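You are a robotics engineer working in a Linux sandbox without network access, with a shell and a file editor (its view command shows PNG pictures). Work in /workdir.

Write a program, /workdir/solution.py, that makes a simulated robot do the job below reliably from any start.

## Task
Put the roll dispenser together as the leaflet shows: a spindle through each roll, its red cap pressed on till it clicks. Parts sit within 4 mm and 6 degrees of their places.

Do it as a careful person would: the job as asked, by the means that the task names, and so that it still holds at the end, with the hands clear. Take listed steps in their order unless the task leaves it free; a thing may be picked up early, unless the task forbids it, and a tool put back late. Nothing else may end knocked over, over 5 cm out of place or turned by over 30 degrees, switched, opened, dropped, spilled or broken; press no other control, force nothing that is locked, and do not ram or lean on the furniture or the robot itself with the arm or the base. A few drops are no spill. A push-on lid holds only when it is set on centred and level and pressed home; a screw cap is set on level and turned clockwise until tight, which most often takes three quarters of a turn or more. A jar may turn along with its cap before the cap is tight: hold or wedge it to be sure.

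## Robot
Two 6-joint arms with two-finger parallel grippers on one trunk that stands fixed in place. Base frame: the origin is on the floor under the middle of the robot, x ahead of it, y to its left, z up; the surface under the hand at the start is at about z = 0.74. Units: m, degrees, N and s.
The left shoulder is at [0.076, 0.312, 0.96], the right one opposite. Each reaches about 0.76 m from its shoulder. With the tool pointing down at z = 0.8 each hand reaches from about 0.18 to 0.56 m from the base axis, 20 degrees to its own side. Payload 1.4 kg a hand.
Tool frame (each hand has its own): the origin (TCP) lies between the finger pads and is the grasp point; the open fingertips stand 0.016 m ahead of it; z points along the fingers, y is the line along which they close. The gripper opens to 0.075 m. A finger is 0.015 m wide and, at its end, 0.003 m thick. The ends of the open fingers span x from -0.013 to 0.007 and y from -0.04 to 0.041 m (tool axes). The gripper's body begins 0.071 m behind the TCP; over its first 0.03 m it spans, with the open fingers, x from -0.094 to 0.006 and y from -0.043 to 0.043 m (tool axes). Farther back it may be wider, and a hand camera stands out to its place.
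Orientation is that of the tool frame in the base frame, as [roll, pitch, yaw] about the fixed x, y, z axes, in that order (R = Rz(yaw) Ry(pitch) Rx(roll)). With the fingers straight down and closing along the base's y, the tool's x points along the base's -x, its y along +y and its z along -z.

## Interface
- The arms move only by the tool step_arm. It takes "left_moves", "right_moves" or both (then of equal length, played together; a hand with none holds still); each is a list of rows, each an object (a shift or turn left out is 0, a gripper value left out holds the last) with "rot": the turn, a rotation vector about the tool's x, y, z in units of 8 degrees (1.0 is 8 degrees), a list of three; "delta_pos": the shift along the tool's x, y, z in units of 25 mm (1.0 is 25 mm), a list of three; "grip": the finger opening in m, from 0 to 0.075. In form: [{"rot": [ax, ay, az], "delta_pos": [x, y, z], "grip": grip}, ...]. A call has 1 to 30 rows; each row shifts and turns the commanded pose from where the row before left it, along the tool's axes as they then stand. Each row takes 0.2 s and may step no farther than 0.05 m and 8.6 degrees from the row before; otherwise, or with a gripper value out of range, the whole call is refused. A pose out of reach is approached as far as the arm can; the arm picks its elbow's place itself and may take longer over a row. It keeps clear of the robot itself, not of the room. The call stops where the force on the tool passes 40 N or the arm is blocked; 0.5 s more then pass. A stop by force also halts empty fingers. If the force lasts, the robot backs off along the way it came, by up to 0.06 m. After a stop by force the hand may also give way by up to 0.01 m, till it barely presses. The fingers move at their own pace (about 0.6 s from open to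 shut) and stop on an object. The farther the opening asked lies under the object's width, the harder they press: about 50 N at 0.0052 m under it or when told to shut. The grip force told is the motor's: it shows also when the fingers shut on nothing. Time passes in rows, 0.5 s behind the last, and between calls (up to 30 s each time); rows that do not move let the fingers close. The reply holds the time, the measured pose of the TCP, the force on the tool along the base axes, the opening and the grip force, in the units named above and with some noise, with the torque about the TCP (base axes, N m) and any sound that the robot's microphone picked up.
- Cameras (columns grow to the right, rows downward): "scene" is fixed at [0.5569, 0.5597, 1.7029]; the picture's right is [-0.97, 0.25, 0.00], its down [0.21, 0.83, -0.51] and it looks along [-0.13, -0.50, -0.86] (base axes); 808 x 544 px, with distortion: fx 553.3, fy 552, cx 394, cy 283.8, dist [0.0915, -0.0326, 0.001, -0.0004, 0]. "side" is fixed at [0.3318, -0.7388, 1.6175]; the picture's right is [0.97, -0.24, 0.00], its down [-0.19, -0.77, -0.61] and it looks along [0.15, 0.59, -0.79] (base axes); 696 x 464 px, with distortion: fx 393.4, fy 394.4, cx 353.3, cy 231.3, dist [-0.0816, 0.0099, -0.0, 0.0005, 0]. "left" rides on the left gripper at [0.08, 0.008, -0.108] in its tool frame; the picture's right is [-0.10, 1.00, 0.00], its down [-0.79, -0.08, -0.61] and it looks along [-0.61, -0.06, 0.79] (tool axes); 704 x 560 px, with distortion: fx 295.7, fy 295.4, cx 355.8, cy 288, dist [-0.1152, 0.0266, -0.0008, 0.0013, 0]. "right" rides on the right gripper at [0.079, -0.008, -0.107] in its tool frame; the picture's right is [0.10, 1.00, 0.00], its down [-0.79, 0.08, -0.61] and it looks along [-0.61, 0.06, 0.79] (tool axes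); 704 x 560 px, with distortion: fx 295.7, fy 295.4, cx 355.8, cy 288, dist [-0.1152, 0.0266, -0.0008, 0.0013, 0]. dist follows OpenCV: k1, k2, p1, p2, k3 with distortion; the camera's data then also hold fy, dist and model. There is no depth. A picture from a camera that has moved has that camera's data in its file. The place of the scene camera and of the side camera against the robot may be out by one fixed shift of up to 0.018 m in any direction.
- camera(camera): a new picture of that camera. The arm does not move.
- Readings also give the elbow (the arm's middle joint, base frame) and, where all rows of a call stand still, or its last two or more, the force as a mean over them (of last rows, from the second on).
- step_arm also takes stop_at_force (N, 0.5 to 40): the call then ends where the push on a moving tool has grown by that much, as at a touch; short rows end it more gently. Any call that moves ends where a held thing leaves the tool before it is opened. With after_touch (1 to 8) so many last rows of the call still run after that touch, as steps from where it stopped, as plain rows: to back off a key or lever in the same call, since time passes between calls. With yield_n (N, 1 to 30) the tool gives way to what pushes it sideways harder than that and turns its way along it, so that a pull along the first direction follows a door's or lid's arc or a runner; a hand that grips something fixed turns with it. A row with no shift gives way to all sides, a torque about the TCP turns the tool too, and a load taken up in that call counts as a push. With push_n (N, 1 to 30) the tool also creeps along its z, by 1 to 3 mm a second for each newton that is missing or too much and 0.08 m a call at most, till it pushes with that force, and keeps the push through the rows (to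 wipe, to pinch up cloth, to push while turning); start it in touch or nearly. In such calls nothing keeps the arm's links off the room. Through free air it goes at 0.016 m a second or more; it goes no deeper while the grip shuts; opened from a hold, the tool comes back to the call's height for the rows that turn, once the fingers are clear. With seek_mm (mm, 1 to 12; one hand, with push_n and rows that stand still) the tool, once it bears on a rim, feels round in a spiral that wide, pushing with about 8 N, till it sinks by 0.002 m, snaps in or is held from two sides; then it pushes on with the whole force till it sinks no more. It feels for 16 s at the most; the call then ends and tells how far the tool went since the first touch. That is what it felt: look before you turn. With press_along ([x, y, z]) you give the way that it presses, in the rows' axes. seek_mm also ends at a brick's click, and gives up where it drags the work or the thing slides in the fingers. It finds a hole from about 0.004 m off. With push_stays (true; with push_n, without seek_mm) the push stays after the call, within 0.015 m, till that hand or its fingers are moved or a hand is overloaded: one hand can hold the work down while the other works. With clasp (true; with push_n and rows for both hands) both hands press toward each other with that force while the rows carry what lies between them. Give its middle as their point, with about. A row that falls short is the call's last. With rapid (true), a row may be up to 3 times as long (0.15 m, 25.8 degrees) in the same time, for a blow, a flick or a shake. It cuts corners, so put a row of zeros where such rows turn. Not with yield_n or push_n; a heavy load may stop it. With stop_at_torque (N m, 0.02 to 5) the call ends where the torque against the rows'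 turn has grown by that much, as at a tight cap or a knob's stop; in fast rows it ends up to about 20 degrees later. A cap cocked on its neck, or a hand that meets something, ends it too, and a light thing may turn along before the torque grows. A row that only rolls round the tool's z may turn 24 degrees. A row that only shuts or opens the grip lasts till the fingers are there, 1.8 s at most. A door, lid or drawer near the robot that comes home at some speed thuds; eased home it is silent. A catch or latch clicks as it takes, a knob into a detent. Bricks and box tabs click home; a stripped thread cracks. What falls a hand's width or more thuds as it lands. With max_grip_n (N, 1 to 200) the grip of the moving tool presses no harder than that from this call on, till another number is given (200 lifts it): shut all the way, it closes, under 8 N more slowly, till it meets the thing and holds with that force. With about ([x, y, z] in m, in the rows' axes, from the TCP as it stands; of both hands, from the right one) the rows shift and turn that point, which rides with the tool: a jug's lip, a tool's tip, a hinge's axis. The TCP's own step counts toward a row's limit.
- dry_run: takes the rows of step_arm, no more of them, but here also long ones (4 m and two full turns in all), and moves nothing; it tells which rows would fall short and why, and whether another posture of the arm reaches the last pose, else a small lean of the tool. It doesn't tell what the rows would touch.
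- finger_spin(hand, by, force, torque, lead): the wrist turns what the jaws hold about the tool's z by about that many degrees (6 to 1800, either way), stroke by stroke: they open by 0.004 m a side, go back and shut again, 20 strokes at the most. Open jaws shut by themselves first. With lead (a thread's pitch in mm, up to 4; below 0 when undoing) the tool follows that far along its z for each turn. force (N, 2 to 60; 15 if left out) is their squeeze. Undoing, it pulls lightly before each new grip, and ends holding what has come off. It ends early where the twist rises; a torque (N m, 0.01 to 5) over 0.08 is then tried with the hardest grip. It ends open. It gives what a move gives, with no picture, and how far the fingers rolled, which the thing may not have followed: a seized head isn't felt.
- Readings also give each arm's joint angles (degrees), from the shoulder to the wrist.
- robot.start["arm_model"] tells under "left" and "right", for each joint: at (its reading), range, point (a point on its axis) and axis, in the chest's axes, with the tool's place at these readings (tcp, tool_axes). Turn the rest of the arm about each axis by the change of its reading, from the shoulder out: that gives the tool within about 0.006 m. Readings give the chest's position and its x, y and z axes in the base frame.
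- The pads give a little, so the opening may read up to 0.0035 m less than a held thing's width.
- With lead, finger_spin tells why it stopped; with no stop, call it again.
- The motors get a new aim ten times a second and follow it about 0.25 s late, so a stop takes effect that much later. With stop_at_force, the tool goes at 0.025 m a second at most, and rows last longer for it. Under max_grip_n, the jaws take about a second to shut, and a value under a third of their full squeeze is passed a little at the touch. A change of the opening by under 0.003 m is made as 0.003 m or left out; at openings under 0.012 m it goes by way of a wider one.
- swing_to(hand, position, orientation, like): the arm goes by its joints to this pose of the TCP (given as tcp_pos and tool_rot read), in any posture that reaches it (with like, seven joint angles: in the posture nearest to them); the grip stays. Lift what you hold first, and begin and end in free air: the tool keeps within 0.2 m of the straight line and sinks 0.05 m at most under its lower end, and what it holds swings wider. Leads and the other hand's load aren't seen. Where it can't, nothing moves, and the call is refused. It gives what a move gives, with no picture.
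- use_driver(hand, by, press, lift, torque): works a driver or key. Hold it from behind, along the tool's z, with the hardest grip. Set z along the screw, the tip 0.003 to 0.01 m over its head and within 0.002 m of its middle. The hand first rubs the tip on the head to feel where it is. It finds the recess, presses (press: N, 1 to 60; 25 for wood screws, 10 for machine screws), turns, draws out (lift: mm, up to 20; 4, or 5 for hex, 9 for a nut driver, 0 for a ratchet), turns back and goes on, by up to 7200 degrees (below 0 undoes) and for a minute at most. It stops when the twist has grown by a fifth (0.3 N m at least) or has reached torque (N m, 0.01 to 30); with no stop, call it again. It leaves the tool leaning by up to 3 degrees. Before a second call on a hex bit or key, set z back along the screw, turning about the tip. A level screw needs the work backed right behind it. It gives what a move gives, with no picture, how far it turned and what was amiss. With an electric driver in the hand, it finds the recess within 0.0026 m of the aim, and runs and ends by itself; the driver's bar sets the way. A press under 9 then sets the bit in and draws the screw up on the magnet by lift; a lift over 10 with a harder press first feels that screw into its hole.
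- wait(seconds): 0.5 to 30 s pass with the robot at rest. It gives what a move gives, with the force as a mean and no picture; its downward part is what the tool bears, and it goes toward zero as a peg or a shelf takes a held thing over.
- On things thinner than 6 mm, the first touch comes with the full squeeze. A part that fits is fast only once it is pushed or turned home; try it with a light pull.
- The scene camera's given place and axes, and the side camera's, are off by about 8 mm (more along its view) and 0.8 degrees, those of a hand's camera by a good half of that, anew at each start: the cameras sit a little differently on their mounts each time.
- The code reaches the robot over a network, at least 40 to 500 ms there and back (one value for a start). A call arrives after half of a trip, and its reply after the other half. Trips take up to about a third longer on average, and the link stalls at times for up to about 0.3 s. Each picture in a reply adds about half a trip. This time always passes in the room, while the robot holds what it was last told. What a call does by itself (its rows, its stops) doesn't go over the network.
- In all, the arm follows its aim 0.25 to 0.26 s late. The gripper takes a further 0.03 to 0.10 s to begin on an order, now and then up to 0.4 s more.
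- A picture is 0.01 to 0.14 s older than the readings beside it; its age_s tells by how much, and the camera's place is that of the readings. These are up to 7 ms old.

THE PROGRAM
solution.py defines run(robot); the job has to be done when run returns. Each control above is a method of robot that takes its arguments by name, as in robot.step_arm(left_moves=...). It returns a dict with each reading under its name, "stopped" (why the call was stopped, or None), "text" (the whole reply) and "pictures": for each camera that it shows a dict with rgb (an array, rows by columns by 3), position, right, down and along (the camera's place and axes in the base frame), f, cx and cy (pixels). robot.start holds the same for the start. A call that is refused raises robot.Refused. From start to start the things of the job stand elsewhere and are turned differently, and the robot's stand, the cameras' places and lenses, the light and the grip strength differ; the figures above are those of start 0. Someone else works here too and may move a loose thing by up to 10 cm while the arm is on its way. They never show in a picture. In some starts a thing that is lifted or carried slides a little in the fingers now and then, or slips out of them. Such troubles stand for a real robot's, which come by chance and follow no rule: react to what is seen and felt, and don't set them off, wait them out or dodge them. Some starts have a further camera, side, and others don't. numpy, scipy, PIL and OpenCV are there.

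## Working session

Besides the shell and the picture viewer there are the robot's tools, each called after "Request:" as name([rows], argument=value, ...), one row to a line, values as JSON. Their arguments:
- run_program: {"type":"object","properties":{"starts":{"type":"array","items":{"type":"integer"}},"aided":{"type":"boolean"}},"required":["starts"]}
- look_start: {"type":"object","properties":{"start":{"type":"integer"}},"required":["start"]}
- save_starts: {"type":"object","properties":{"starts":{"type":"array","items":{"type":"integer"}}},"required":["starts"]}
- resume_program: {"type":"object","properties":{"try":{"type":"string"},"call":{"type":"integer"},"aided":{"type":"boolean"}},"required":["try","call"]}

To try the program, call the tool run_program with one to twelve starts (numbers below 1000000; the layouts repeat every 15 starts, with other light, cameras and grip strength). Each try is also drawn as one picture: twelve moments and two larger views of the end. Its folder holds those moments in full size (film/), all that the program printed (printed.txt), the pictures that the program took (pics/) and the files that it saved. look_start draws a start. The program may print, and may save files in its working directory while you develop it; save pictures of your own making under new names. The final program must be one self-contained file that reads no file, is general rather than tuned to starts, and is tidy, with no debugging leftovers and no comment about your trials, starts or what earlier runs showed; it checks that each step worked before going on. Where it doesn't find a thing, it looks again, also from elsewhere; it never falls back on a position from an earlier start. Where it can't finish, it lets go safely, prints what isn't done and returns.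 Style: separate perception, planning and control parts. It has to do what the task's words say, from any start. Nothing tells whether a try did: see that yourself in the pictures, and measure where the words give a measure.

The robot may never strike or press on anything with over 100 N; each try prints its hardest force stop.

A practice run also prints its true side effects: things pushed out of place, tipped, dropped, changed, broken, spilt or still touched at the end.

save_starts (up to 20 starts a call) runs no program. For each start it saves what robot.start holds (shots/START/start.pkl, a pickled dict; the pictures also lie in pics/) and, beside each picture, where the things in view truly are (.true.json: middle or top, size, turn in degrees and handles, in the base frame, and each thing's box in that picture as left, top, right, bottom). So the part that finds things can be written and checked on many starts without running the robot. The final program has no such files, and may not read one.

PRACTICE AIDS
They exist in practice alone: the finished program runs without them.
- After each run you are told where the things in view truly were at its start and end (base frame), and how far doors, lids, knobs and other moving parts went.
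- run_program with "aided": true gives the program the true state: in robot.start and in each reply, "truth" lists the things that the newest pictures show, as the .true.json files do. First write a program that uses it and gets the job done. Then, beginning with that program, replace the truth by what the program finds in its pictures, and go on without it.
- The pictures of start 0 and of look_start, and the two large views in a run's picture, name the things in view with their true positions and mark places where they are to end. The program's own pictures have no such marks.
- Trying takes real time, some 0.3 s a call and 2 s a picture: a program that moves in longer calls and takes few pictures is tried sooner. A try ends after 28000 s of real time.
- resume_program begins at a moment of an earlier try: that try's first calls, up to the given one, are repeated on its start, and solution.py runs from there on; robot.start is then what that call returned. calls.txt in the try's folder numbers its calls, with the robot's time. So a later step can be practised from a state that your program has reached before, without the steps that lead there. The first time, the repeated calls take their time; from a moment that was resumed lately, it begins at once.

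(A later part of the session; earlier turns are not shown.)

```bash
cd /workdir; cat src/i_arms.py src/j_hands.py
```

```text
# ======================================================================================
# Control
# ======================================================================================
class Trouble(Exception):
    """A step didn't work; the message says what was seen or felt."""


class Crowded(Trouble):
    """The robot kept a hand short of its aim, as it does to keep the arms apart."""


Push = namedtuple('Push', 'force point')
NO_PUSH = Push(np.zeros(3), np.zeros(3))
TOOL_POINTS = ((0, 0, 0), (0.05, 0, 0), (0, 0.05, 0))


def lead_for(push, q):
    """The angles by which the motors have to lead the joints for the tool to exert a push."""
    T, points, axes = chain(q)
    return np.cross(axes, apply(T, push.point) - points) @ push.force / JOINT_STIFFNESS


def within_limits(q):
    return np.clip(q, JOINT_LOW + (0, 0, ELBOW_KINK, 0, 0, 0), JOINT_HIGH)


class Arms:
    """Moves the tools to where they truly are to be, and keeps the belief's readings fresh.

    The joints are springs: to bear a load, each motor's aim has to lead its joint by some angle.
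    """
    ROW_TIME, ROW_TURN, ROW_SHIFT = 0.2, 8 * DEG, 0.025

    def __init__(self, robot, belief):
        self.robot, self.belief = robot, belief
        self.push, self.clicks = dict.fromkeys(HANDS, NO_PUSH), 0
        self.take(robot.start)
        self.aim = dict(belief.read_joints)

    def take(self, reply):
        self.reply = reply
        self.clicks += any(word in str(reply.get('heard')) for word in ('snap', 'click'))
        for hand in HANDS:
            self.belief.set_reading(hand, self.reading(hand))
            self.belief.opening[hand] = reply[f'{hand}_width']

    def reading(self, hand):
        R = Rotation.from_euler('xyz', self.reply[f'{hand}_tool_rot'], degrees=True).as_matrix()
        return pose(self.reply[f'{hand}_tcp_pos'], R)

    def spare_lead(self, hand):
        """The lead beyond what the hand's push takes, which friction and unknown loads take up."""
        q = self.belief.read_joints[hand]
        return self.aim[hand] - q - lead_for(self.push[hand], q)

    def aims(self, hand, joints, speed, ease=False):
        """The motors' aims, row by row, that go through these true joint angles; with ease they shed the spare lead."""
        way = np.vstack([self.belief.joints(hand), *joints]) - self.belief.local[f'joints {hand}']
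        way = np.vstack([way[0], *(joint_line(a, b, 2 * DEG) for a, b in zip(way, way[1:]))])
        way += [lead_for(self.push[hand], q) for q in way] + np.outer(np.linspace(1, 1 - ease, len(way)), self.spare_lead(hand))
        way[1:] = within_limits(way[1:])
        poses = [chain(q)[0] for q in way]
        twists = np.array([twist_between(a, b) for a, b in zip(poses, poses[1:])])
        turns = np.maximum(norm(twists[:, 3:], axis=1), 0.9 * np.abs(np.diff(way, axis=0)).max(1))
        shares = np.maximum(norm(twists[:, :3], axis=1) / (speed * self.ROW_TIME), turns / (self.ROW_TURN * min(1, speed / 0.15)))
        clock = np.r_[0, np.cumsum(shares + 1e-9)]
        ticks = np.linspace(0, clock[-1], int(clock[-1]) + 2)[1:]
        return list(np.transpose([np.interp(ticks, clock, q) for q in way.T]))

    def rows(self, hand, aims):
        poses = [chain(q)[0] for q in [self.aim[hand], *aims]]
        steps = [inverse(a) @ b for a, b in zip(poses, poses[1:])]
        return [{'rot': list(turn_vector(step[:3, :3]) / self.ROW_TURN),
                 'delta_pos': list(step[:3, 3] / self.ROW_SHIFT)} for step in steps]

    def play(self, aims, grips=None, **options):
        """Moves the hands through rows of aims of one length; returns the trouble that cut this short, if any."""
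        for first in range(0, len(next(iter(aims.values()))), 30):
            moves = {f'{hand}_moves': self.rows(hand, own[first:first + 30]) for hand, own in aims.items()}
            for hand, opening in (grips or {}).items():
                moves[f'{hand}_moves'][0]['grip'] = opening
            try:
                self.take(self.robot.step_arm(**moves, **options))
            except self.robot.Refused as refusal:
                raise Trouble(f'a move was refused: {refusal}') from None
            stopped, short = self.reply['stopped'], [hand for hand in aims if f'{hand} hand out of reach' in self.reply['text']]
            if stopped:
                self.push.update(dict.fromkeys(aims, NO_PUSH))
                self.take(self.robot.wait(seconds=1))
            for hand, own in aims.items():
                q = self.belief.read_joints[hand]
                self.aim[hand] = q + lead_for(self.push[hand], q) if stopped or hand in short else own[:first + 30][-1]
            self.check_loads()
            if stopped or short:
                return Trouble(f'a move was {stopped}') if stopped else Crowded(f'the {short[0]} hand was kept short')
        return None

    def check_loads(self):
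        for hand in HANDS:
            load = self.belief.load(hand)
            if load and self.belief.opening[hand] < 0.6 * HOLDS[load].width:
                self.belief.forget(load)
                raise Trouble(f'the {load} is no longer in the {hand} hand')

    def joints_for(self, hand, tools):
        joints, room = self.belief.joints_for(hand, tools)
        if np.min(room) < min(self.belief.joints_for(hand, self.belief.pose(hand))[1], 0) - 1.5 * DEG:
            raise Trouble(f'the {hand} hand cannot reach there')
        return joints

    def way_to(self, hand, tool, opening=None):
        return plan_way(self.belief, hand, self.joints_for(hand, tool), max(self.belief.opening[hand], opening or 0))

    def travel(self, hand, way, opening=None, speed=0.19):
        """Goes through the air along a planned way."""
        empty = not self.belief.load(hand)
        trouble = self.play({hand: self.aims(hand, way, speed, empty)}, None if opening is None else {hand: opening})
        if trouble and self.miss(hand, self.belief.tool_at(hand, way[-1])) > 0.025:
            raise trouble
        if empty and np.abs(self.spare_lead(hand)).max() > 1.2 * DEG:
            self.aim[hand] = self.belief.read_joints[hand]

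    def line(self, hand, *tools, speed=0.08, ease=False):
        """Goes along straight lines through the poses."""
        corners = [self.belief.pose(hand), *tools]
        poses = [T for a, b in zip(corners, corners[1:]) for T in line_of_poses(a, b, 0.01)]
        trouble = self.play({hand: self.aims(hand, self.joints_for(hand, poses), speed, ease)})
        if trouble and not (isinstance(trouble, Crowded) and self.miss(hand, tools[-1]) < 3 * MM):
            raise trouble

    def miss(self, hand, tool, points=TOOL_POINTS):
        """How far the worst of these points of the tool's frame is from where the pose would have it."""
        return norm(apply(self.belief.pose(hand), points) - apply(tool, points), axis=1).max()

    def settle(self, hand, tool, tolerance=1.5 * MM, points=TOOL_POINTS[:1]):
        """Works off what the soft joints fall short by."""
        for _ in range(3):
            if self.miss(hand, tool, points) > tolerance:
                self.line(hand, tool)

    def aim_for(self, hand, push):
        q = self.belief.read_joints[hand]
        return within_limits(q + self.spare_lead(hand) + lead_for(push, q))

    def can_keep(self, pushes):
        """Whether the aims stay so near to the tools that the robot doesn't take the arms for blocked."""
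        return all(norm((chain(self.aim_for(hand, push))[0] - chain(self.belief.read_joints[hand])[0])[:3, 3]) < 0.092
                   for hand, push in pushes.items())

    def have_room(self, pushes):
        """Whether the joints' ranges allow for the leads that the pushes take."""
        aims = np.array([q + lead_for(pushes[hand], q) for hand, q in self.belief.read_joints.items()])
        return np.abs(aims - within_limits(aims)).max() < 3 * DEG

    def exert(self, pushes, sharply=False):
        """Changes the hands' pushes (forces in the base frame, at points of the tools) without moving them."""
        goals = {hand: self.aim_for(hand, push) for hand, push in pushes.items()}
        count = int(max(norm(goals[hand] - self.aim[hand]) for hand in goals) / ((23 if sharply else 2.5) * DEG)) + 1
        self.push.update(pushes)
        return self.play({hand: list(np.linspace(self.aim[hand], goals[hand], count + 1)[1:]) for hand in goals}, rapid=sharply)

    def grip(self, hand, opening, force=200):
        self.play({hand: [self.aim[hand]]}, {hand: opening}, max_grip_n=force)
        return self.belief.opening[hand]
# ======================================================================================
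# Control: looking, taking and laying down
# ======================================================================================
PARKING = {hand: pose((0.27, 0.42 * SIDE[hand], 0.97), TOOL_DOWN) for hand in HANDS}
SURVEY = [(hand, pose((x, y * SIDE[hand], z), tool_turn(azimuth * SIDE[hand] * DEG, lean * DEG, spin * SIDE[hand] * DEG)))
          for hand in ('right', 'left')
          for x, y, z, azimuth, lean, spin in ((0.36, 0.36, 0.95, 0, 10, 0), (0.40, 0.12, 0.93, -25, 20, 50))]


class Handler:
    """The skills that all steps of the job share."""

    def __init__(self, robot):
        self.robot, self.belief = robot, Belief()
        self.eyes, self.arms = Eyes(self.belief), Arms(robot, self.belief)
        self.fixed_cameras = [name for name in FIXED_CAMERAS if name in robot.start['pictures']]

    # ---- moving ----
    def go(self, hand, tool, opening=None, beside_other=False):
        """Brings a hand to a pose; the other one makes way unless they are to work together."""
        belief, arms, other = self.belief, self.arms, OTHER[hand]
        if arms.miss(hand, tool) < 0.015 and (opening is None or abs(opening - belief.opening[hand]) < 3 * MM):
            return arms.settle(hand, tool, points=TOOL_POINTS)
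        if not beside_other and norm(belief.pose(other)[:2, 3] - tool[:2, 3]) < 0.33:
            self.park(other)
        way = arms.way_to(hand, tool, opening)
        if way is None and not beside_other:
            self.park(other)
            way = arms.way_to(hand, tool, opening)
        if way is None:
            raise Trouble(f'the {hand} hand has no clear way')
        try:
            return arms.travel(hand, way, opening)
        except Crowded:
            if beside_other or arms.miss(other, PARKING[other]) < 0.03:
                raise
            self.park(other)
            return self.go(hand, tool, opening, beside_other=True)

    def park(self, hand):
        if self.arms.miss(hand, PARKING[hand]) > 0.03 and not self.belief.load(hand):
            way = self.arms.way_to(hand, PARKING[hand])
            self.arms.travel(hand, way or [self.arms.joints_for(hand, PARKING[hand])], speed=0.19 if way else 0.08)

    def back_off(self, hand, distance=HOVER):
        """Draws the fingers back as far as the joints allow, or else upward."""
        tool = self.belief.pose(hand)
        ways = [[backed(tool, along), shifted(backed(tool, along), EZ * up)]
                for along, up in ((distance, 0), (0.03, distance - 0.03), (0.0, distance), (0.03, 0))]
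        rooms = [min(self.belief.joints_for(hand, way)[1].min(), 0) for way in ways]
        self.arms.line(hand, *ways[np.argmax(rooms)], ease=True)

    # ---- looking ----
    def look(self, camera, wanted=()):
        picture = self.robot.camera(camera=camera)['pictures'][camera]
        return self.eyes.see(camera, picture, self.arms.reading(camera) if camera in HANDS else None, wanted)

    def look_from_afar(self):
        for hand in HANDS:
            self.park(hand)
        return set().union(*map(self.look, self.fixed_cameras))

    def free_hands(self):
        return [hand for hand in HANDS if not self.belief.load(hand)]

    def look_at(self, targets, rays, wanted=(), distances=(0.2, 0.26, 0.32)):
        """Looks at some points with a free hand's camera, along one of the rays."""
        view = plan_view(self.belief, self.free_hands(), np.array(targets), rays, distances)
        if view is None:
            return set()
        self.go(*view, OPEN)
        return self.look(view[0], wanted)

    def look_over(self, point, wanted=(), reach=0.1):
        """Looks down on the surroundings of a point."""
        targets = point + np.vstack([np.zeros(3), lattice((-reach, reach), (-reach, reach), [0])])
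        return self.look_at(targets, downward(np.arange(8) * np.pi / 4, (15, 35)), wanted, (0.26, 0.32))

    def survey(self, wanted=None):
        """Looks over the table with each free hand, which also shows how its joints' readings are off."""
        for hand, tool in SURVEY:
            if hand in self.free_hands() and not (wanted and self.belief.knows(wanted)):
                if self.belief.joints_for(hand, tool)[1] > 0 and Space(self.belief, hand).hand_gaps(tool, OPEN) > 0.02:
                    self.go(hand, tool, OPEN)
                    self.look(hand)

    def find(self, name):
        """Looks for a thing that isn't where it was believed to be, from one place after another.

        A part on the frame counts as there till a picture shows its place empty.
        """
        belief = self.belief
        for camera in self.fixed_cameras:
            if name in self.look(camera, [name]):
                return
        place = belief.pose(name)[:3, 3] if belief.knows(name) else belief.lost_at.get(name)
        if place is not None and name in self.look_over(np.r_[place[:2], TABLE], [name]):
            return
        if belief.parent.get(name) == 'frame':
            return
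        belief.forget(name)
        self.look_from_afar()
        self.survey(name)
        if not belief.knows(name):
            raise Trouble(f'the {name} is nowhere to be seen')

    def need(self, *names):
        for name in names:
            if not self.belief.knows(name):
                self.find(name)

    def tell_mouth(self, name):
        """Looks at a loose cap's ends till it is plain which one is open."""
        belief = self.belief
        for tilts in ((50, 60), (35, 45), (55, 65)):
            if name not in lying_about(belief, CAPS) or belief.mouth_votes[name] >= 0.6:
                return
            cap = belief.pose(name)
            azimuths = heading(cap) + np.array([-20, 0, 20, 160, 180, 200]) * DEG
            self.look_at([cap[:3, 3]], downward(azimuths, tilts), [name])
        belief.mouth_votes[name] = max(belief.mouth_votes[name], 0.6 * belief.knows(name))

    # ---- taking ----
    def approach(self, name, plan):
        """Hovers over a thing till the plan, given the last one, agrees with what the hand's camera shows."""
        belief, choice, looked, checked = self.belief, None, None, False
        for _ in range(7):
            self.tell_mouth(name)
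            self.need(name, 'frame')
            choice = plan(choice)
            if choice is None:
                return None
            tool = pick_station(belief, name).places[choice.picks[0], 0] @ choice.grasp
            if looked == choice.hand and self.arms.miss(choice.hand, backed(tool, HOVER)) < 0.012:
                return choice.hand, tool
            self.go(choice.hand, backed(tool, HOVER), pick_station(belief, name).opening)
            looked = choice.hand
            if name not in self.look(choice.hand, [name]) and not checked:
                self.find(name)
                checked = True
        raise Trouble(f'the {name} does not stay where it is seen')

    def take(self, name, hands, grasps, targets):
        """Grips a thing in a way that suits the stations that it goes to; returns the hand, or None if none does."""
        belief, arms = self.belief, self.arms

        def plan(last):
            stations = [pick_station(belief, name), *targets()]
            return last and keep_grasp(belief, last.hand, last.grasp, stations) or choose_grasp(belief, hands, grasps, stations)
        ready = self.approach(name, plan)
        if ready is None:
            return None
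        hand, tool = ready
        self.close_in(hand, tool, name)
        return hand

    def close_in(self, hand, tool, name):
        """Goes down onto a thing and shuts the fingers on it."""
        arms, hold, opening = self.arms, HOLDS[name], self.belief.opening[hand]
        arms.line(hand, backed(tool, 0.03), speed=0.07)
        arms.settle(hand, backed(tool, 0.03), 3 * MM)
        arms.line(hand, tool, speed=0.06)
        if arms.miss(hand, tool) < 7 * MM:
            arms.settle(hand, tool)
            if -4 * MM < arms.grip(hand, 0.0, hold.force) - hold.width < 3 * MM:
                return
        arms.grip(hand, opening)
        self.back_off(hand)
        raise Trouble(f'the {hand} hand did not get hold of the {name}')

    def lift(self, hand, name, height=0.06):
        self.belief.grasped(name, hand)
        tool = self.belief.pose(hand)
        if self.belief.joints_for(hand, shifted(tool, EZ * height))[1] > 0:
            self.arms.line(hand, shifted(tool, EZ * 0.02), shifted(tool, EZ * height), speed=0.07)
        else:
            self.arms.line(hand, shifted(backed(tool, 0.01), EZ * 0.01), backed(tool, height), speed=0.07)

    def fetch(self, name, targets):
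        """Takes a thing up for fitting; one that lies awkwardly is first laid down elsewhere."""
        for _ in range(3):
            hand = self.take(name, *FITTING[name], targets)
            if hand:
                self.lift(hand, name)
                return hand
            self.shift(name, [self.belief.pose('frame')], targets())
        raise Trouble(f'no grasp fits the {name}')

    def shift(self, name, sites, targets=()):
        """Moves a thing to a free spot that is clear of the frame's work at the sites."""
        spots = spot_station(self.belief, name, sites, targets)
        hand = self.take(name, HANDS, SHIFTING[name], lambda: [spots])
        if hand:
            self.lift(hand, name)
            self.lay_down(hand, spot_station(self.belief, name, sites, targets))
        else:
            self.hook(name)

    def hook(self, name):
        """Draws a thing that no grasp reaches nearer with the shut fingers."""
        for step in range(3):
            plan = plan_hook(self.belief, name)
            if plan is None:
                raise Trouble(f'the {name} is out of reach')
            hand, first, last = plan
            if step and self.arms.miss(hand, backed(first, HOVER)) < 0.012:
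                break
            self.go(hand, backed(first, HOVER), OPEN)
            self.look(hand, [name])
        self.go(hand, backed(first, HOVER), OPEN)
        self.arms.grip(hand, 0.0)
        self.arms.line(hand, backed(first, 0.03), first, speed=0.05)
        self.arms.settle(hand, first)
        self.arms.line(hand, last, speed=0.04)
        self.arms.line(hand, shifted(last, (first - last)[:3, 3] * 0.1))
        self.back_off(hand)
        self.belief.forget(name)
        self.find(name)

    # ---- laying down ----
    def route(self, hand, station):
        """The station's row of poses that suits the way in which the hand holds its load."""
        name = self.belief.load(hand)
        choice = keep_grasp(self.belief, hand, upright_grasp(self.belief.local[name]), [station])
        if choice is None:
            raise Trouble(f'the {name} cannot be brought there as it is held')
        return station.places[choice.picks[0]]

    def tool_for(self, hand, place):
        """The tool's pose that brings its load to a place."""
        return place @ upright_grasp(self.belief.local[self.belief.load(hand)])

    def lay_down(self, hand, spots):
        belief, name = self.belief, self.belief.load(hand)
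        spot, above = self.route(hand, spots)
        self.go(hand, self.tool_for(hand, above))
        self.look(hand)
        self.arms.line(hand, self.tool_for(hand, shifted(spot, EZ * 0.012)))
        self.arms.line(hand, self.tool_for(hand, shifted(spot, EZ * -0.002)), speed=0.04)
        belief.laid_down(name)
        self.let_go(hand, HOLDS[name].opening)
        self.look(hand, [name])

    def let_go(self, hand, opening):
        self.arms.grip(hand, opening)
        self.back_off(hand)
```

```bash
cd /workdir; cat src/k_job.py src/l_run.py
```

```text
# ======================================================================================
# The job
# ======================================================================================
FRAME_SHARE = 7.5
PRESSES, HARD_PRESSES = (4, 8, 12, 16, 19, 22, 25, 28), (32, 36, 40)
SPINDLE_ENDS = ((-SPINDLE_HALF, 0, 0), (KNOB_FACE, 0, 0))
BAR_HOLES = ((-0.09, 0, 0), (0.09, 0, 0))
Step = namedtuple('Step', 'title work')


class Job(Handler):
    """Does the leaflet's steps in their order, always the first one that isn't done."""

    def __init__(self, robot):
        super().__init__(robot)
        self.site, self.adjusted = None, dict.fromkeys(ROLLS + SPINDLES, 0)

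    def open_steps(self):
        belief, steps = self.belief, []
        if not self.frame_is_placed():
            steps.append(Step('setting up the frame', self.place_frame))
        for cradle, name in enumerate(ROLLS):
            if not belief.seated([name], cradle):
                steps.append(Step(f'laying in the {name}', functools.partial(self.seat_roll, cradle)))
            elif abs(belief.local[name][0, 3]) > 2.5 * MM and self.adjusted[name] < 3:
                steps.append(Step(f'centring the {name}', functools.partial(self.adjust, name, cradle, 0.0)))
            spindle = belief.seated(SPINDLES, cradle)
            if spindle and belief.local[spindle][0, 3] > SPINDLE_HOME + 3 * MM and self.adjusted[spindle] < 3:
                steps.append(Step(f'pushing {spindle} home', functools.partial(self.adjust, spindle, cradle, SPINDLE_STOP)))
        for names, work in ((SPINDLES, self.fit_spindle), (CAPS, self.fit_cap)):
            steps += [Step(f'fitting {name}', work) for name in names[3 - len(self.open_cradles(names)):]]
        if belief.parent.get('bar') != 'frame':
            steps.append(Step('fitting the guide bar', self.fit_bar))
        return steps

    def open_cradles(self, names):
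        return [cradle for cradle in range(3) if not self.belief.seated(names, cradle)]

    def unfitted(self, names):
        """Those of the things that aren't in the frame yet; it looks for one if it knows of none."""
        names = [name for name in names if self.belief.parent.get(name) != 'frame']
        if not names:
            raise Trouble('a part sits in the wrong place on the frame')
        if not any(map(self.belief.knows, names)):
            self.find(names[0])
        return [name for name in names if self.belief.knows(name)]

    def run(self):
        failures, checked = {}, False
        self.attempt(self.begin)
        for _ in range(60):
            steps = self.open_steps()
            step = steps[0] if steps else Step('the last look', self.inspect)
            if checked and not steps or failures.get(step.title, 0) > 5:
                break
            worked = self.attempt(step.work)
            failures[step.title] = failures.get(step.title, 0) + (not worked)
            checked = worked and not steps
        self.clear_hands()
        left = [step.title for step in self.open_steps()]
        print('Not done: ' + ', '.join(left) if left else 'The dispenser is put together.')

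    def attempt(self, work):
        """Returns whether the work went through; if not, the hands are free and clear again."""
        try:
            if work != self.begin:
                self.need('frame')
            work()
            return True
        except Trouble as trouble:
            self.recover(trouble)
            return False

    def begin(self):
        for camera in (*self.fixed_cameras, *HANDS):
            picture = self.robot.start['pictures'][camera]
            self.eyes.see(camera, picture, self.arms.reading(camera) if camera in HANDS else None)
        self.look_from_afar()
        self.survey()
        self.look_from_afar()
        self.need('frame', 'rest', *ROLLS, 'bar', *CAPS)

    def inspect(self):
        self.look_over(self.belief.pose('frame')[:3, 3])
        self.look_from_afar()

    def recover(self, trouble):
        print(f'Trying again: {trouble}')
        self.clear_hands()
        for camera in self.fixed_cameras:
            self.look(camera)

    def clear_hands(self):
        """Lays down what the hands hold and takes them out of the way, as far as that works."""
        for action, hand in itertools.product((self.empty_hand, self.park), HANDS):
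            try:
                action(hand)
            except Trouble as trouble:
                print(f'While clearing the hands: {trouble}')

    def empty_hand(self, hand):
        belief, name = self.belief, self.belief.load(hand)
        self.arms.exert({hand: NO_PUSH})
        if name and name != 'frame' and belief.knows('frame'):
            try:
                return self.lay_down(hand, spot_station(belief, name, [belief.pose('frame')]))
            except Trouble:
                name = belief.load(hand)
        if name:
            self.set_down_here(hand, name)
        if name or belief.pose(hand)[2, 3] < TABLE + 0.075:
            self.let_go(hand, float(np.clip(belief.opening[hand] + 0.012, 0.042, OPEN)))
        return None

    def set_down_here(self, hand, name):
        """Lowers the load till it touches what is under it."""
        belief, start = self.belief, self.belief.pose(hand)
        drop = belief.pose(name)[2, 3] - stance(name)[2, 3]
        belief.forget(name)
        for depth in np.arange(0.01, drop + 0.01, 0.01):
            self.arms.line(hand, shifted(start, EZ * -min(depth, drop)), speed=0.05)
            if self.arms.miss(hand, shifted(start, EZ * -min(depth, drop))) > 5 * MM:
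                break

    def in_frame(self, name):
        return self.belief.relative(name, 'frame')[0]

    def fix_to_frame(self, name, place):
        self.belief.put(name, 'frame', place, spread((2.5, 1, 1), 0.6))

    def line_up(self, hand, place, camera, points, sag=0.0):
        """Brings the load, which may sag in the fingers by some degrees, to a place on the frame by sight."""
        belief, checked = self.belief, False
        for _ in range(4):
            self.go(hand, self.tool_at(hand, place), beside_other=camera != hand)
            load = belief.load(hand)
            belief.loosen(load, grip_play(belief.local[load], np.array([1, 0.1, 0.5]) * sag, np.array([0.1, 1, 0.25]) * sag))
            if not self.look(camera, ['frame']) & {'frame', *belief.children('frame')} and not checked:
                self.find('frame')
                checked = True
            self.need('frame')
            if self.load_miss(hand, place, points) < 0.008:
                return self.settle_load(hand, place, 1.5 * MM, points)
        raise Trouble(f'the {belief.load(hand)} does not line up with the frame')

    def tool_at(self, hand, place):
        return self.tool_for(hand, self.belief.pose('frame') @ place)

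    def load_miss(self, hand, place, points=((0, 0, 0),)):
        """How far the worst of these points of the load is from where the place on the frame would have it."""
        return norm(apply(self.in_frame(self.belief.load(hand)), points) - apply(place, points), axis=1).max()

    def settle_load(self, hand, place, tolerance, points=((0, 0, 0),)):
        held = apply(self.belief.local[self.belief.load(hand)], points)
        self.arms.settle(hand, self.tool_at(hand, place), tolerance, held)

    def feel_for(self, hand, across, is_in):
        """Rubs a load that bears on a rim round in ever wider circles, till it is in."""
        for radius in (2.5 * MM, 4.5 * MM):
            if not is_in():
                tool, angles = self.belief.pose(hand), np.arange(13) * np.pi / 6
                circle = np.c_[np.cos(angles), np.sin(angles)] @ self.belief.pose('frame')[:3, across].T * radius
                self.arms.line(hand, *(shifted(tool, shift) for shift in circle), tool, speed=0.025)

    def route_on_frame(self, hand, station):
        return inverse(self.belief.pose('frame')) @ self.route(hand, station)

    # ---- the frame ----
    def frame_is_placed(self):
        if self.site is None or not self.belief.knows('frame'):
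            return False
        twist = twist_between(self.site, self.belief.pose('frame'))
        return bool(self.belief.children('frame')) or norm(twist[:2]) < 0.03 and abs(twist[5]) < 8 * DEG

    def place_frame(self):
        """Brings the frame nearer to its site, or shifts a thing that is in its way."""
        belief = self.belief
        if self.site is None:
            self.site = belief.pose('frame') if belief.children('frame') else choose_site(belief)
            return
        slide = plan_slide(belief, self.site)
        if slide.in_the_way:
            self.shift(slide.in_the_way[0], slide.way)
            return
        hand = self.take('frame', *FITTING['frame'], lambda: [slide_station(plan_slide(belief, self.site))])
        slide = plan_slide(belief, self.site)
        grasp = hand and belief.relative(hand, 'frame')[0]
        choice = hand and not slide.in_the_way and keep_grasp(belief, hand, grasp, [slide_station(slide)])
        if not choice:
            self.site = None
            raise Trouble('the frame cannot be slid to its site')
        self.slide_frame(hand, slide_station(slide).places[choice.picks[0], ::-1])

    def slide_frame(self, hand, way):
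        """The hand bears most of the weight, while the far edge stays on the table."""
        belief, arms = self.belief, self.arms
        belief.grasped('frame', hand)
        local = belief.local['frame']
        tools = way @ inverse(local)
        arms.exert({hand: Push(EZ * FRAME_SHARE, local[:3, 3] * (0, 0.55, 0))})
        arms.line(hand, *shifted(tools, EZ * 0.003), speed=0.06)
        arms.settle(hand, shifted(tools[-1], EZ * 0.003), 4 * MM, TOOL_POINTS)
        arms.exert({hand: NO_PUSH})
        arms.line(hand, flat_pose(0, 0, tools[-1, 2, 3] - belief.pose(hand)[2, 3], 0) @ belief.pose(hand), ease=True)
        belief.laid_down('frame')
        self.let_go(hand, HOLDS['frame'].opening)
        self.confirm(hand, 'frame')

    # ---- the rolls ----
    def seat_roll(self, cradle):
        belief, arms, name = self.belief, self.arms, ROLLS[cradle]

        def station():
            return seat_station(belief, name, on_axis(cradle, up=0.002))
        hand = self.fetch(name, lambda: [station()])
        seat, above = self.route_on_frame(hand, station())
        self.line_up(hand, above, hand, ((-0.1, 0, 0), (0.1, 0, 0)))
        for height, speed in ((0.022, 0.06), (0.008, 0.05), (-0.002, 0.04)):
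            arms.line(hand, self.tool_at(hand, shifted(seat, EZ * height)), speed=speed)
            if self.load_miss(hand, shifted(seat, EZ * height), ((-0.1, 0, 0), (0.1, 0, 0))) > 9 * MM:
                arms.line(hand, self.tool_at(hand, above))
                raise Trouble(f'the {name} does not go down into its cradle')
        self.leave(hand, name, cradle)

    def leave(self, hand, name, cradle):
        """Lets go of a roll or a spindle that lies in its cradle."""
        x = self.in_frame(name)[0, 3]
        self.fix_to_frame(name, on_axis(cradle, x if name in ROLLS else max(x, SPINDLE_STOP)))
        self.let_go(hand, 0.053 if name in ROLLS else 0.042)
        self.confirm(hand, name)

    def confirm(self, hand, name):
        """Makes sure by a look that a part stayed where it was left."""
        if name not in self.look(hand, [name]):
            self.find(name)

    def adjust(self, name, cradle, x):
        """Moves a roll or a spindle along its cradle."""
        belief = self.belief
        self.adjusted[name] += 1
        hand = self.take(name, *FITTING[name], lambda: [])
        if hand:
            way = belief.pose('frame')[:3, 0] * (x - belief.local[name][0, 3])
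            belief.grasped(name, hand)
            tool = shifted(belief.pose(hand), way + EZ * 0.5 * MM)
            self.arms.line(hand, tool, speed=0.02)
            self.arms.settle(hand, tool, 1 * MM if name in ROLLS else 2 * MM)
            self.leave(hand, name, cradle)

    # ---- the spindles ----
    def choose_part(self, names, station):
        """The part and the cradle that go together most easily; where none do, it makes room."""
        belief = self.belief
        for _ in range(4):
            parts = self.unfitted(names)
            pairs = list(itertools.product(parts, self.open_cradles(names)))
            choices = [choose_grasp(belief, *FITTING[name], [pick_station(belief, name), station(belief, name, cradle)])
                       for name, cradle in pairs]
            if any(choices):
                return min(zip(choices, pairs), key=lambda entry: entry[0].cost if entry[0] else np.inf)[1]
            frame = belief.pose('frame')
            blocking = [name for name in loose_things(belief) + belief.children('rest') if in_lanes(belief, frame, name)]
            targets = [station(belief, parts[0], cradle) for cradle in self.open_cradles(names)]
            targets = [target for target in targets if choose_grasp(belief, *FITTING[parts[0]], [target])]
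            if targets:
                self.shift(parts[0], [frame], targets[:1])
            elif blocking:
                self.shift(blocking[0], [frame])
        raise Trouble(f'the {names[0].split()[0]}s cannot be brought to the frame')

    def fit_spindle(self):
        belief = self.belief
        name, cradle = self.choose_part(SPINDLES, lane_station)
        self.fetch(name, lambda: [lane_station(belief, name, cradle)])
        for aside in (0, 15, -15, 0):
            lane, through = Lane(*self.route_on_frame('right', lane_station(belief, name, cradle))), False
            self.aim_spindle(lane, aside)
            try:
                through = self.enter(lane) and self.push_home(lane)
            finally:
                if not through and belief.load('right'):
                    self.draw_out(lane)
            if through:
                belief.loosen(ROLLS[cradle], spread((3, 0, 0), 0))
                return self.leave('right', name, cradle)
        raise Trouble('the spindle does not go through its roll')

    def aim_spindle(self, lane, aside):
        """The left hand's camera finds the tip in two views: one from the caps' side, and one across that."""
        def rays(azimuths, tilts):
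            return downward(heading(self.belief.pose('frame')) + np.array(azimuths) * DEG, tilts)
        if not (self.watch_tip(lane, rays((aside - 10, aside, aside + 10), (48, 55, 62)))
                or self.watch_tip(lane, rays(range(-40, 41, 20), (40, 50, 60, 68)))):
            raise Trouble('the left hand finds no place to watch from')
        self.line_up('right', lane.raised, 'left', SPINDLE_ENDS, sag=4)
        first = unit(apply(self.belief.pose(self.belief.load('right')), SPINDLE_ENDS[0]) - self.belief.pose('camera left')[:3, 3])
        others = rays(range(-90, 91, 15), (12, 24, 36, 48))
        if self.watch_tip(lane, others[others @ first < np.cos(27 * DEG)]):
            self.line_up('right', lane.raised, 'left', SPINDLE_ENDS)

    def watch_tip(self, lane, rays):
        """Returns whether the left hand found a view along one of the rays, clear of the right hand's way."""
        belief = self.belief
        targets = apply(belief.pose('frame'), [*apply(lane.raised, SPINDLE_ENDS), *lattice((0, WALL), CRADLES, [AXIS_HEIGHT])])
        tools = [self.tool_at('right', place) for place in (lane.home, lane.before_far_slot, lane.deep, lane.midway, lane.raised)]
        postures = belief.joints_for('right', [*tools, backed(tools[0], HOVER), belief.pose('right')])[0]
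        view = plan_view(belief, ['left'], targets, rays, (0.22, 0.26, 0.3), postures)
        if view:
            self.go(*view, OPEN, beside_other=True)
        return view is not None

    def slide(self, place, speed=0.025):
        """Moves the spindle; returns whether it got there. Where its tip bumps, the hand lags and nods."""
        try:
            self.arms.line('right', self.tool_at('right', place), speed=speed)
        except Crowded:
            self.park('left')
            self.arms.line('right', self.tool_at('right', place), speed=speed)
        tip, knob = apply(self.in_frame(self.belief.load('right')), SPINDLE_ENDS) - apply(place, SPINDLE_ENDS)
        return knob[0] < 4.5 * MM and abs(tip[1]) < 8 * MM and tip[2] > -8 * MM

    def enter(self, lane):
        """Returns whether the tip went through the near wall and along the roll's core."""
        self.slide(lane.start, 0.05)
        self.settle_load('right', lane.start, 1.5 * MM, SPINDLE_ENDS)
        return (all(map(self.slide, (lane.in_slot, lane.sunk, lane.at_core, lane.entered)))
                and all(self.slide(place, 0.06) for place in (lane.midway, lane.deep, lane.before_far_slot)))

    def push_home(self, lane):
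        """Returns whether the tip found the far slot; where it bumps, it backs off and aims a little aside."""
        for aside, up in ((0, 0), (0, 4), (3.5, 2), (-3.5, 2), (0, 8), (0, -4)):
            before, *steps = (with_tip_moved(place, np.array([0, aside, up]) * MM) for place in lane[3:0:-1])
            self.settle_load('right', before, 2 * MM, SPINDLE_ENDS)
            if all(map(self.slide, steps)):
                self.slide(shifted(lane.home, EX * (SPINDLE_STOP - SPINDLE_HOME - 0.002)))
                return True
            self.arms.line('right', self.tool_at('right', lane.before_far_slot), speed=0.04, ease=True)
            self.look('left')
        return False

    def draw_out(self, lane):
        x = self.in_frame(self.belief.load('right'))[0, 3]
        places = [place for place in lane[:-2] if place[0, 3] > x] + [lane.start, lane.raised]
        self.arms.line('right', *(self.tool_at('right', place) for place in places), speed=0.06, ease=True)

    # ---- the caps ----
    def fit_cap(self):
        belief = self.belief
        for name in self.unfitted(CAPS):
            self.tell_mouth(name)
        name, cradle = self.choose_part(CAPS, cap_station)
        spindle = belief.seated(SPINDLES, cradle)
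        self.fetch(name, lambda: [cap_station(belief, name, cradle)])
        if self.in_frame(name)[0, 3] > CAP_START:
            self.go('left', self.tool_at('left', self.route_on_frame('left', cap_station(belief, name, cradle))[-1]))
        self.hold_knob(spindle)
        clicked = self.press_cap(name, cradle, spindle)
        self.let_go('right', 0.042)
        if not clicked:
            belief.mouth_votes[name] = 0.0
            raise Trouble('the cap does not click on')
        self.confirm('left', name)

    def hold_knob(self, spindle):
        """The right hand holds the spindle against the push."""
        belief = self.belief

        def plan(last):
            stations = [pick_station(belief, spindle)]
            return choose_grasp(belief, ['right'], KNOB_GRASPS, stations) or choose_grasp(belief, ['right'], KNOB_GRASPS, stations, True)
        ready = self.approach(spindle, plan)
        if ready is None:
            raise Trouble('the right hand cannot reach the knob')
        self.close_in(*ready, spindle)
        belief.loosen(spindle, spread((1, 0.7, 0.7), 0.3))

    def press_cap(self, name, cradle, spindle):
        """Returns whether the cap clicked on; the left hand has then let go of it."""
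        belief, arms = self.belief, self.arms
        home, start, above = self.route_on_frame('left', cap_station(belief, name, cradle))
        self.go('left', self.tool_at('left', above), beside_other=True)
        for aside, up in ((0, 0), (0, 0), (0, 3), (0, -3), (3, 0), (-3, 0)):
            arms.line('left', self.tool_at('left', start), speed=0.05, ease=True)
            self.look('left')
            x = self.in_frame(spindle)[0, 3]
            tip = on_axis(cradle, x - SPINDLE_HALF)[:3, 3] + np.array([0, aside, up]) * MM
            near, on = (pose(tip + EX * way, home[:3, :3]) for way in (-CAP_HALF - 0.006, -0.001))
            arms.line('left', self.tool_at('left', near), speed=0.03)
            self.settle_load('left', near, 0.8 * MM)
            if self.push_on(name, on):
                self.fix_to_frame(name, on_axis(cradle, x + CAP_HOME - SPINDLE_HOME))
                self.let_go('left', 0.042)
                return True
        arms.line('left', self.tool_at('left', start), self.tool_at('left', above), speed=0.05, ease=True)
        return False

    def push_on(self, name, place):
        """Slides the cap onto the tip and presses ever harder; returns whether it clicked."""
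        belief, arms = self.belief, self.arms
        clicks, knob, axis = arms.clicks, belief.pose('right')[:3, 3], belief.pose('frame')[:3, 0]

        def shortfall():
            return place[0, 3] - self.in_frame(name)[0, 3] + (belief.pose('right')[:3, 3] - knob) @ axis

        def pushes(force):
            return {'left': Push(axis * force, belief.local[name][:3, 3]), 'right': Push(-axis * force, np.zeros(3))}
        arms.line('left', self.tool_at('left', place), speed=0.02)
        self.feel_for('left', [1, 2], lambda: shortfall() < 4.5 * MM)
        if shortfall() > 6.5 * MM:
            return False
        hardest = max((force for force in HARD_PRESSES if arms.have_room(pushes(force))), default=HARD_PRESSES[0])
        for force in [force for force in PRESSES if arms.can_keep(pushes(force))] + [hardest]:
            if arms.clicks > clicks or arms.exert(pushes(force), sharply=force == hardest):
                break
        arms.exert(dict.fromkeys(HANDS, NO_PUSH))
        return arms.clicks > clicks

    # ---- the guide bar ----
    def fit_bar(self):
        belief, arms = self.belief, self.arms
        hand = self.fetch('bar', lambda: [seat_station(belief, 'bar', BAR_SEAT)])
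        seat, above = self.route_on_frame(hand, seat_station(belief, 'bar', BAR_SEAT))
        self.line_up(hand, above, hand, BAR_HOLES)

        def height():
            return apply(self.in_frame('bar'), BAR_HOLES)[:, 2].max() - seat[2, 3]
        for x, y in ((0, 0), (0, 0), (3, 0), (-3, 0), (0, 3), (0, -3)):
            near, over, on = (shifted(seat, np.array([x, y, z]) * MM) for z in (26, 21, 5))
            arms.line(hand, self.tool_at(hand, near), speed=0.05, ease=True)
            self.look(hand)
            arms.line(hand, self.tool_at(hand, over), speed=0.03)
            self.settle_load(hand, over, 0.8 * MM, BAR_HOLES)
            arms.line(hand, self.tool_at(hand, on), speed=0.025)
            self.feel_for(hand, [0, 1], lambda: height() < 10.5 * MM)
            if height() < 10.5 * MM:
                arms.line(hand, shifted(belief.pose(hand), EZ * -(height() + 0.002)), speed=0.025)
                self.look(hand)
                if height() < 7 * MM:
                    self.fix_to_frame('bar', BAR_SEAT)
                    self.let_go(hand, 0.026)
                    return self.confirm(hand, 'bar')
        arms.line(hand, self.tool_at(hand, above), ease=True)
        raise Trouble('the guide bar does not go onto its pegs')
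def run(robot):
    Job(robot).run()
```

```bash
cd /workdir; cat src/x_dev.py src/y_drop.py; cat build.py; cat t48.py
```

```text
import pickle, time, os, traceback
np.set_printoptions(precision=1, suppress=True, linewidth=200)
TW = np.array([MM]*3+[DEG]*3)
KIND={'dispenser frame':['frame'],'spindle rest':['rest'],'food bag refill':['green roll'],'cling film refill':['white roll'],'baking paper refill':['brown roll'],'guide bar':['bar'],'spindle':list(SPINDLES),'end cap':list(CAPS)}
TRACE = open('trace.txt', 'w')
def say(*a):
    print(*a, file=TRACE, flush=True)
class Recorder:
    def __init__(self, robot):
        self.robot, self.start, self.Refused, self.calls = robot, robot.start, robot.Refused, 0
        self.file = open('log.pkl', 'wb'); pickle.dump(('start', {}, robot.start), self.file); self.truth = robot.start.get('truth')
    def __getattr__(self, name):
        def call(**kw):
            r = getattr(self.robot, name)(**kw); self.calls += 1
            pickle.dump((name, kw, r), self.file); self.file.flush()
            if name == 'camera': self.truth = r.get('truth')
            return r
        return call
def short(n): return n.replace('spindle ', 's').replace(' roll', '').replace('ap ', '')
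def compare(B, TR, names=THINGS):
    out = []
    for n in names:
        if not B.knows(n): out.append(short(n)+':-'); continue
        T = B.pose(n); c = [t for t in TR or [] if n in KIND.get(t['name'], []) and 'centre' in t]
        if not c: out.append('%s:(%d,%d,%d/%d)' % (short(n), *(T[:3, 3]/MM).round(), round(heading(T)/DEG))); continue
        t = min(c, key=lambda t: norm(t['centre'][:2]-T[:2, 3])); yaw = t['yaw']-(90 if n in SPINDLES+CAPS else 0)
        d = (apply(T, (0, 0, .029 if n == 'frame' else .012 if n == 'rest' else 0))-t['centre'])/MM
        out.append('%s:%d,%d,%d/%d' % (short(n), *d.round(), round(wrap(heading(T)/DEG-yaw, 180 if n in ROLLS+('bar', 'rest') else 360))))
    return ' '.join(out)
def stack():
    return [f.name for f in traceback.extract_stack() if f.filename.endswith('solution.py') or f.filename == '<string>']
class DevArms(Arms):
    drop = None   # rows of carrying left till the load is let fall
    def play(self, aims, grips=None, **options):
        try:
            hand = next(iter(aims)); load = self.belief.load(hand)
            if self.drop is not None and load and load != 'frame' and len(aims) == 1 and not grips and not norm(self.push[hand].force):
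                own = aims[hand]
                if self.drop >= len(own): self.drop -= len(own)
                else:
                    k = self.drop; self.drop = None
                    if k > 27: super().play({hand: own[:k - 5]}); own = own[k - 5:]; k = 5
                    rows = self.rows(hand, own[:k + 2]); rows[k]['grip'] = min(OPEN, self.belief.opening[hand] + 0.016)
                    self.take(self.robot.step_arm(**{hand + '_moves': rows})); self.aim[hand] = self.belief.read_joints[hand]
                    self.take(self.robot.wait(seconds=0.5))
                    say('DROP', load, 'at', (self.belief.pose(load)[:3, 3] / MM).round())
                    self.belief.opening[hand] = 0.0
                    self.check_loads()
            return super().play(aims, grips, **options)
        finally:
            r, B = self.reply, self.belief
            for h in aims:
                load = B.load(h); rel = ''
                if load and load != 'frame' and B.knows('frame'):
                    T = B.relative(load, 'frame')[0]
                    if norm(T[:3, 3]) < 0.32:
                        rel = 'on frame %s %s' % (apply(T, (-.133, 0, 0) if load in SPINDLES else (-.09, 0, 0) if load not in CAPS else (0, 0, 0))/MM, apply(T, (.111, 0, 0))/MM if load in SPINDLES else apply(T, (.09, 0, 0))/MM if load not in CAPS else T[:3, 0]/DEG)
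                say('  %d t%.0f %s %s n%d at%s F%s w%.1f lead%s push%.0f' % (self.robot.calls, r['time'], '>'.join([f.name for f in traceback.extract_stack()][-4:-1]), h[0].upper(), len(aims[h]), (B.pose(h)[:3, 3]/MM).round().astype(int), np.round(r[h+'_wrist_force']).astype(int), r[h+'_width']/MM, np.round(self.spare_lead(h)/DEG).astype(int), norm(self.push[h].force)), rel, r['stopped'] or '', r.get('heard') or '')
class DevJob(Job):
    def __init__(self, robot):
        super().__init__(Recorder(robot))
        self.arms = DevArms(self.robot, self.belief)
        self.steps_run = 0
    def state(self):
        return ({k: v for k, v in self.belief.__dict__.items() if k != 'shapes'}, {k: v for k, v in self.eyes.__dict__.items() if k != 'belief'},
                {'aim': self.arms.aim, 'push': {h: tuple(p) for h, p in self.arms.push.items()}}, {k: v for k, v in self.__dict__.items() if k not in ('robot', 'belief', 'eyes', 'arms') and not callable(v)})
    def load(self, path):
        b, e, a, j = pickle.load(open(path, 'rb')); self.belief.__dict__.update(b); self.eyes.__dict__.update(e); self.arms.aim = a['aim']; self.__dict__.update(j)
        self.begin = lambda: None
    def look(self, camera, wanted=()):
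        picture = self.robot.camera(camera=camera)['pictures'][camera]
        pickle.dump(self.state()+(wanted,), open('pre%d.pkl' % self.robot.calls, 'wb'))
        before, t = set(self.belief.known()), time.process_time()
        seen = self.eyes.see(camera, picture, self.arms.reading(camera) if camera in HANDS else None, wanted)
        B = self.belief; lost = [n for n in before if not B.knows(n)]
        say('%d LOOK %s by %s %.1fs' % (self.robot.calls, camera, traceback.extract_stack()[-2].name, time.process_time()-t), compare(B, self.robot.truth, [n for n in THINGS if n in seen and n != 'leaflet']),
            *(['MISSED', n] for n in wanted if n not in seen), *(['LOST', n] for n in lost))
        return seen
    def recover(self, trouble):
        say('TROUBLE', trouble, [f.name for f in traceback.extract_tb(trouble.__traceback__)]); print('  call', self.robot.calls)
        super().recover(trouble)
def traced(name):
    def method(self, *a, **k):
        pickle.dump(self.state(), open('step%d.pkl' % self.robot.calls, 'wb'))
        say('==== %s%s after call %d t%.0f' % (name, a, self.robot.calls, self.arms.reply['time']))
        return getattr(Job, name)(self, *a, **k)
    return method
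for _name in ('place_frame', 'seat_roll', 'adjust', 'fit_spindle', 'fit_cap', 'fit_bar', 'inspect'):
    setattr(DevJob, _name, traced(_name))
RESUME, MOST_TROUBLES = None, 6
class Enough(Exception): pass
def run(robot):
    job = DevJob(robot)
    if RESUME: job.load(RESUME)
    recover, count = job.recover, [0]
    def limited(trouble):
        count[0] += 1
        if count[0] > MOST_TROUBLES: say('TROUBLE', trouble); raise Enough(str(trouble))
        recover(trouble)
    job.recover = limited
    try: job.run()
    except Exception: traceback.print_exc(limit=-5); say(traceback.format_exc())
    say('END', job.robot.calls, compare(job.belief, job.robot.truth))
    for n in job.belief.children('frame'): say('   ', n, job.belief.local[n][:3, 3]/MM)

def run(robot):
    job = DevJob(robot); B = job.belief
    rng = np.random.default_rng(int(abs(robot.start['left_tcp_pos'][0] * 1e4) + robot.start['pictures']['scene']['f'] * 10))
    job.attempt(job.begin)
    for _ in range(6):
        if not job.frame_is_placed(): job.attempt(job.place_frame)
    def carry(name, station, last=None):
        hand = job.take(name, *FITTING[name], lambda: [station()])
        if not hand: say('no grasp', name); return
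        job.lift(hand, name)
        route = job.route_on_frame(hand, station())
        tool = job.tool_at(hand, route[-1])
        if norm(B.pose(OTHER[hand])[:2, 3] - tool[:2, 3]) < 0.33: job.park(OTHER[hand])
        way = job.arms.way_to(hand, tool)
        n = len(job.arms.aims(hand, way, 0.19)) if way else 0
        job.arms.drop = int(rng.integers(0, n + 2))
        job.go(hand, tool)
        job.arms.line(hand, job.tool_at(hand, route[-2]), job.tool_at(hand, route[0]), speed=0.05)
    def trial(name, station):
        if not B.knows(name) or not B.knows('frame'): return
        try: carry(name, station)
        except Trouble as t:
            say('TROUBLE', t); job.arms.drop = None
            job.clear_hands()
            for c in job.fixed_cameras: job.look(c)
            for t in job.robot.truth or []:
                if name in KIND.get(t['name'], []): say('TRUE', name, t['centre'], t['yaw'], t.get('tilt'))
            if name in B.lost_at and not B.knows(name):
                try: job.look_over(np.r_[B.lost_at[name][:2], TABLE], [name])
                except Trouble: pass
            say('FOUND', name, B.knows(name))
    for k, name in enumerate(ROLLS):
        if rng.random() < 0.75: trial(name, lambda: seat_station(B, name, on_axis(k, up=0.002)))
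        if B.knows(name): job.attempt(lambda: job.seat_roll(k))
    for k, name in enumerate(SPINDLES):
        trial(name, lambda: lane_station(B, name, k))
    for k, name in enumerate(CAPS):
        job.tell_mouth(name)
        trial(name, lambda: cap_station(B, name, k))
    for _ in range(2):
        trial('bar', lambda: seat_station(B, 'bar', BAR_SEAT))
    job.look_from_afar()
    say('END', job.robot.calls, compare(job.belief, job.robot.truth))
import sys,glob
files=sorted(glob.glob('/workdir/src/[a-w]_*.py'))+['/workdir/src/'+a for a in sys.argv[1:]]
open('/workdir/solution.py','w').write('\n\n'.join(open(f).read().strip('\n')+'\n' for f in files))
compile(open('/workdir/solution.py').read(),'solution.py','exec')

from dev import *
S=pickle.load(open('fallen/set.pkl','rb')); sel=sys.argv[1:]; ims=[]; stats={}
for n,(d,k,cam,name,at,tr) in enumerate(S):
    tag=f'{d[-2:]}_{k}'
    if sel[0] in('0','1'):
        if n%2!=int(sel[0]) or name in CAPS: continue
    elif tag not in sel: continue
    p=pickle.load(open(f'fallen/{tag}.pkl','rb')); B,E=load_state(f'{d}/pre{k}.pkl'); B.fallen={name}
    B.forget(name); B.lost_at[name]=at
    if sel[0] not in('0','1'): chatty(E,[name])
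    t=time.process_time(); seen=E.see(cam,p,None,[name]); t=time.process_time()-t
    out='-'
    if name in seen:
        T=B.pose(name); sd=np.sqrt(np.diag(B.expected(name,'frame')[1]))/TW
        out='%s sdz%.0f'%((T[:3,3]/MM).round() if tr is None else ((T[:3,3]-tr['centre'])/MM).round(),sd[2])
        if tr: out+=' yaw%d pitch%d'%(wrap(heading(T)/DEG-tr['yaw']+(90 if name in SPINDLES else 0),180),np.arcsin(T[2,0])/DEG)
    print(tag,cam[:2],name,tr and (tr['centre'],tr['tilt']),out,'%.0fs'%t,flush=True)
    if sel[0] not in('0','1'): ims.append(drawn(B,E,cam,p,1.3,[name] if name in seen else ['frame']))
if ims: mont(ims,'v/a.png',2,0.8)
```

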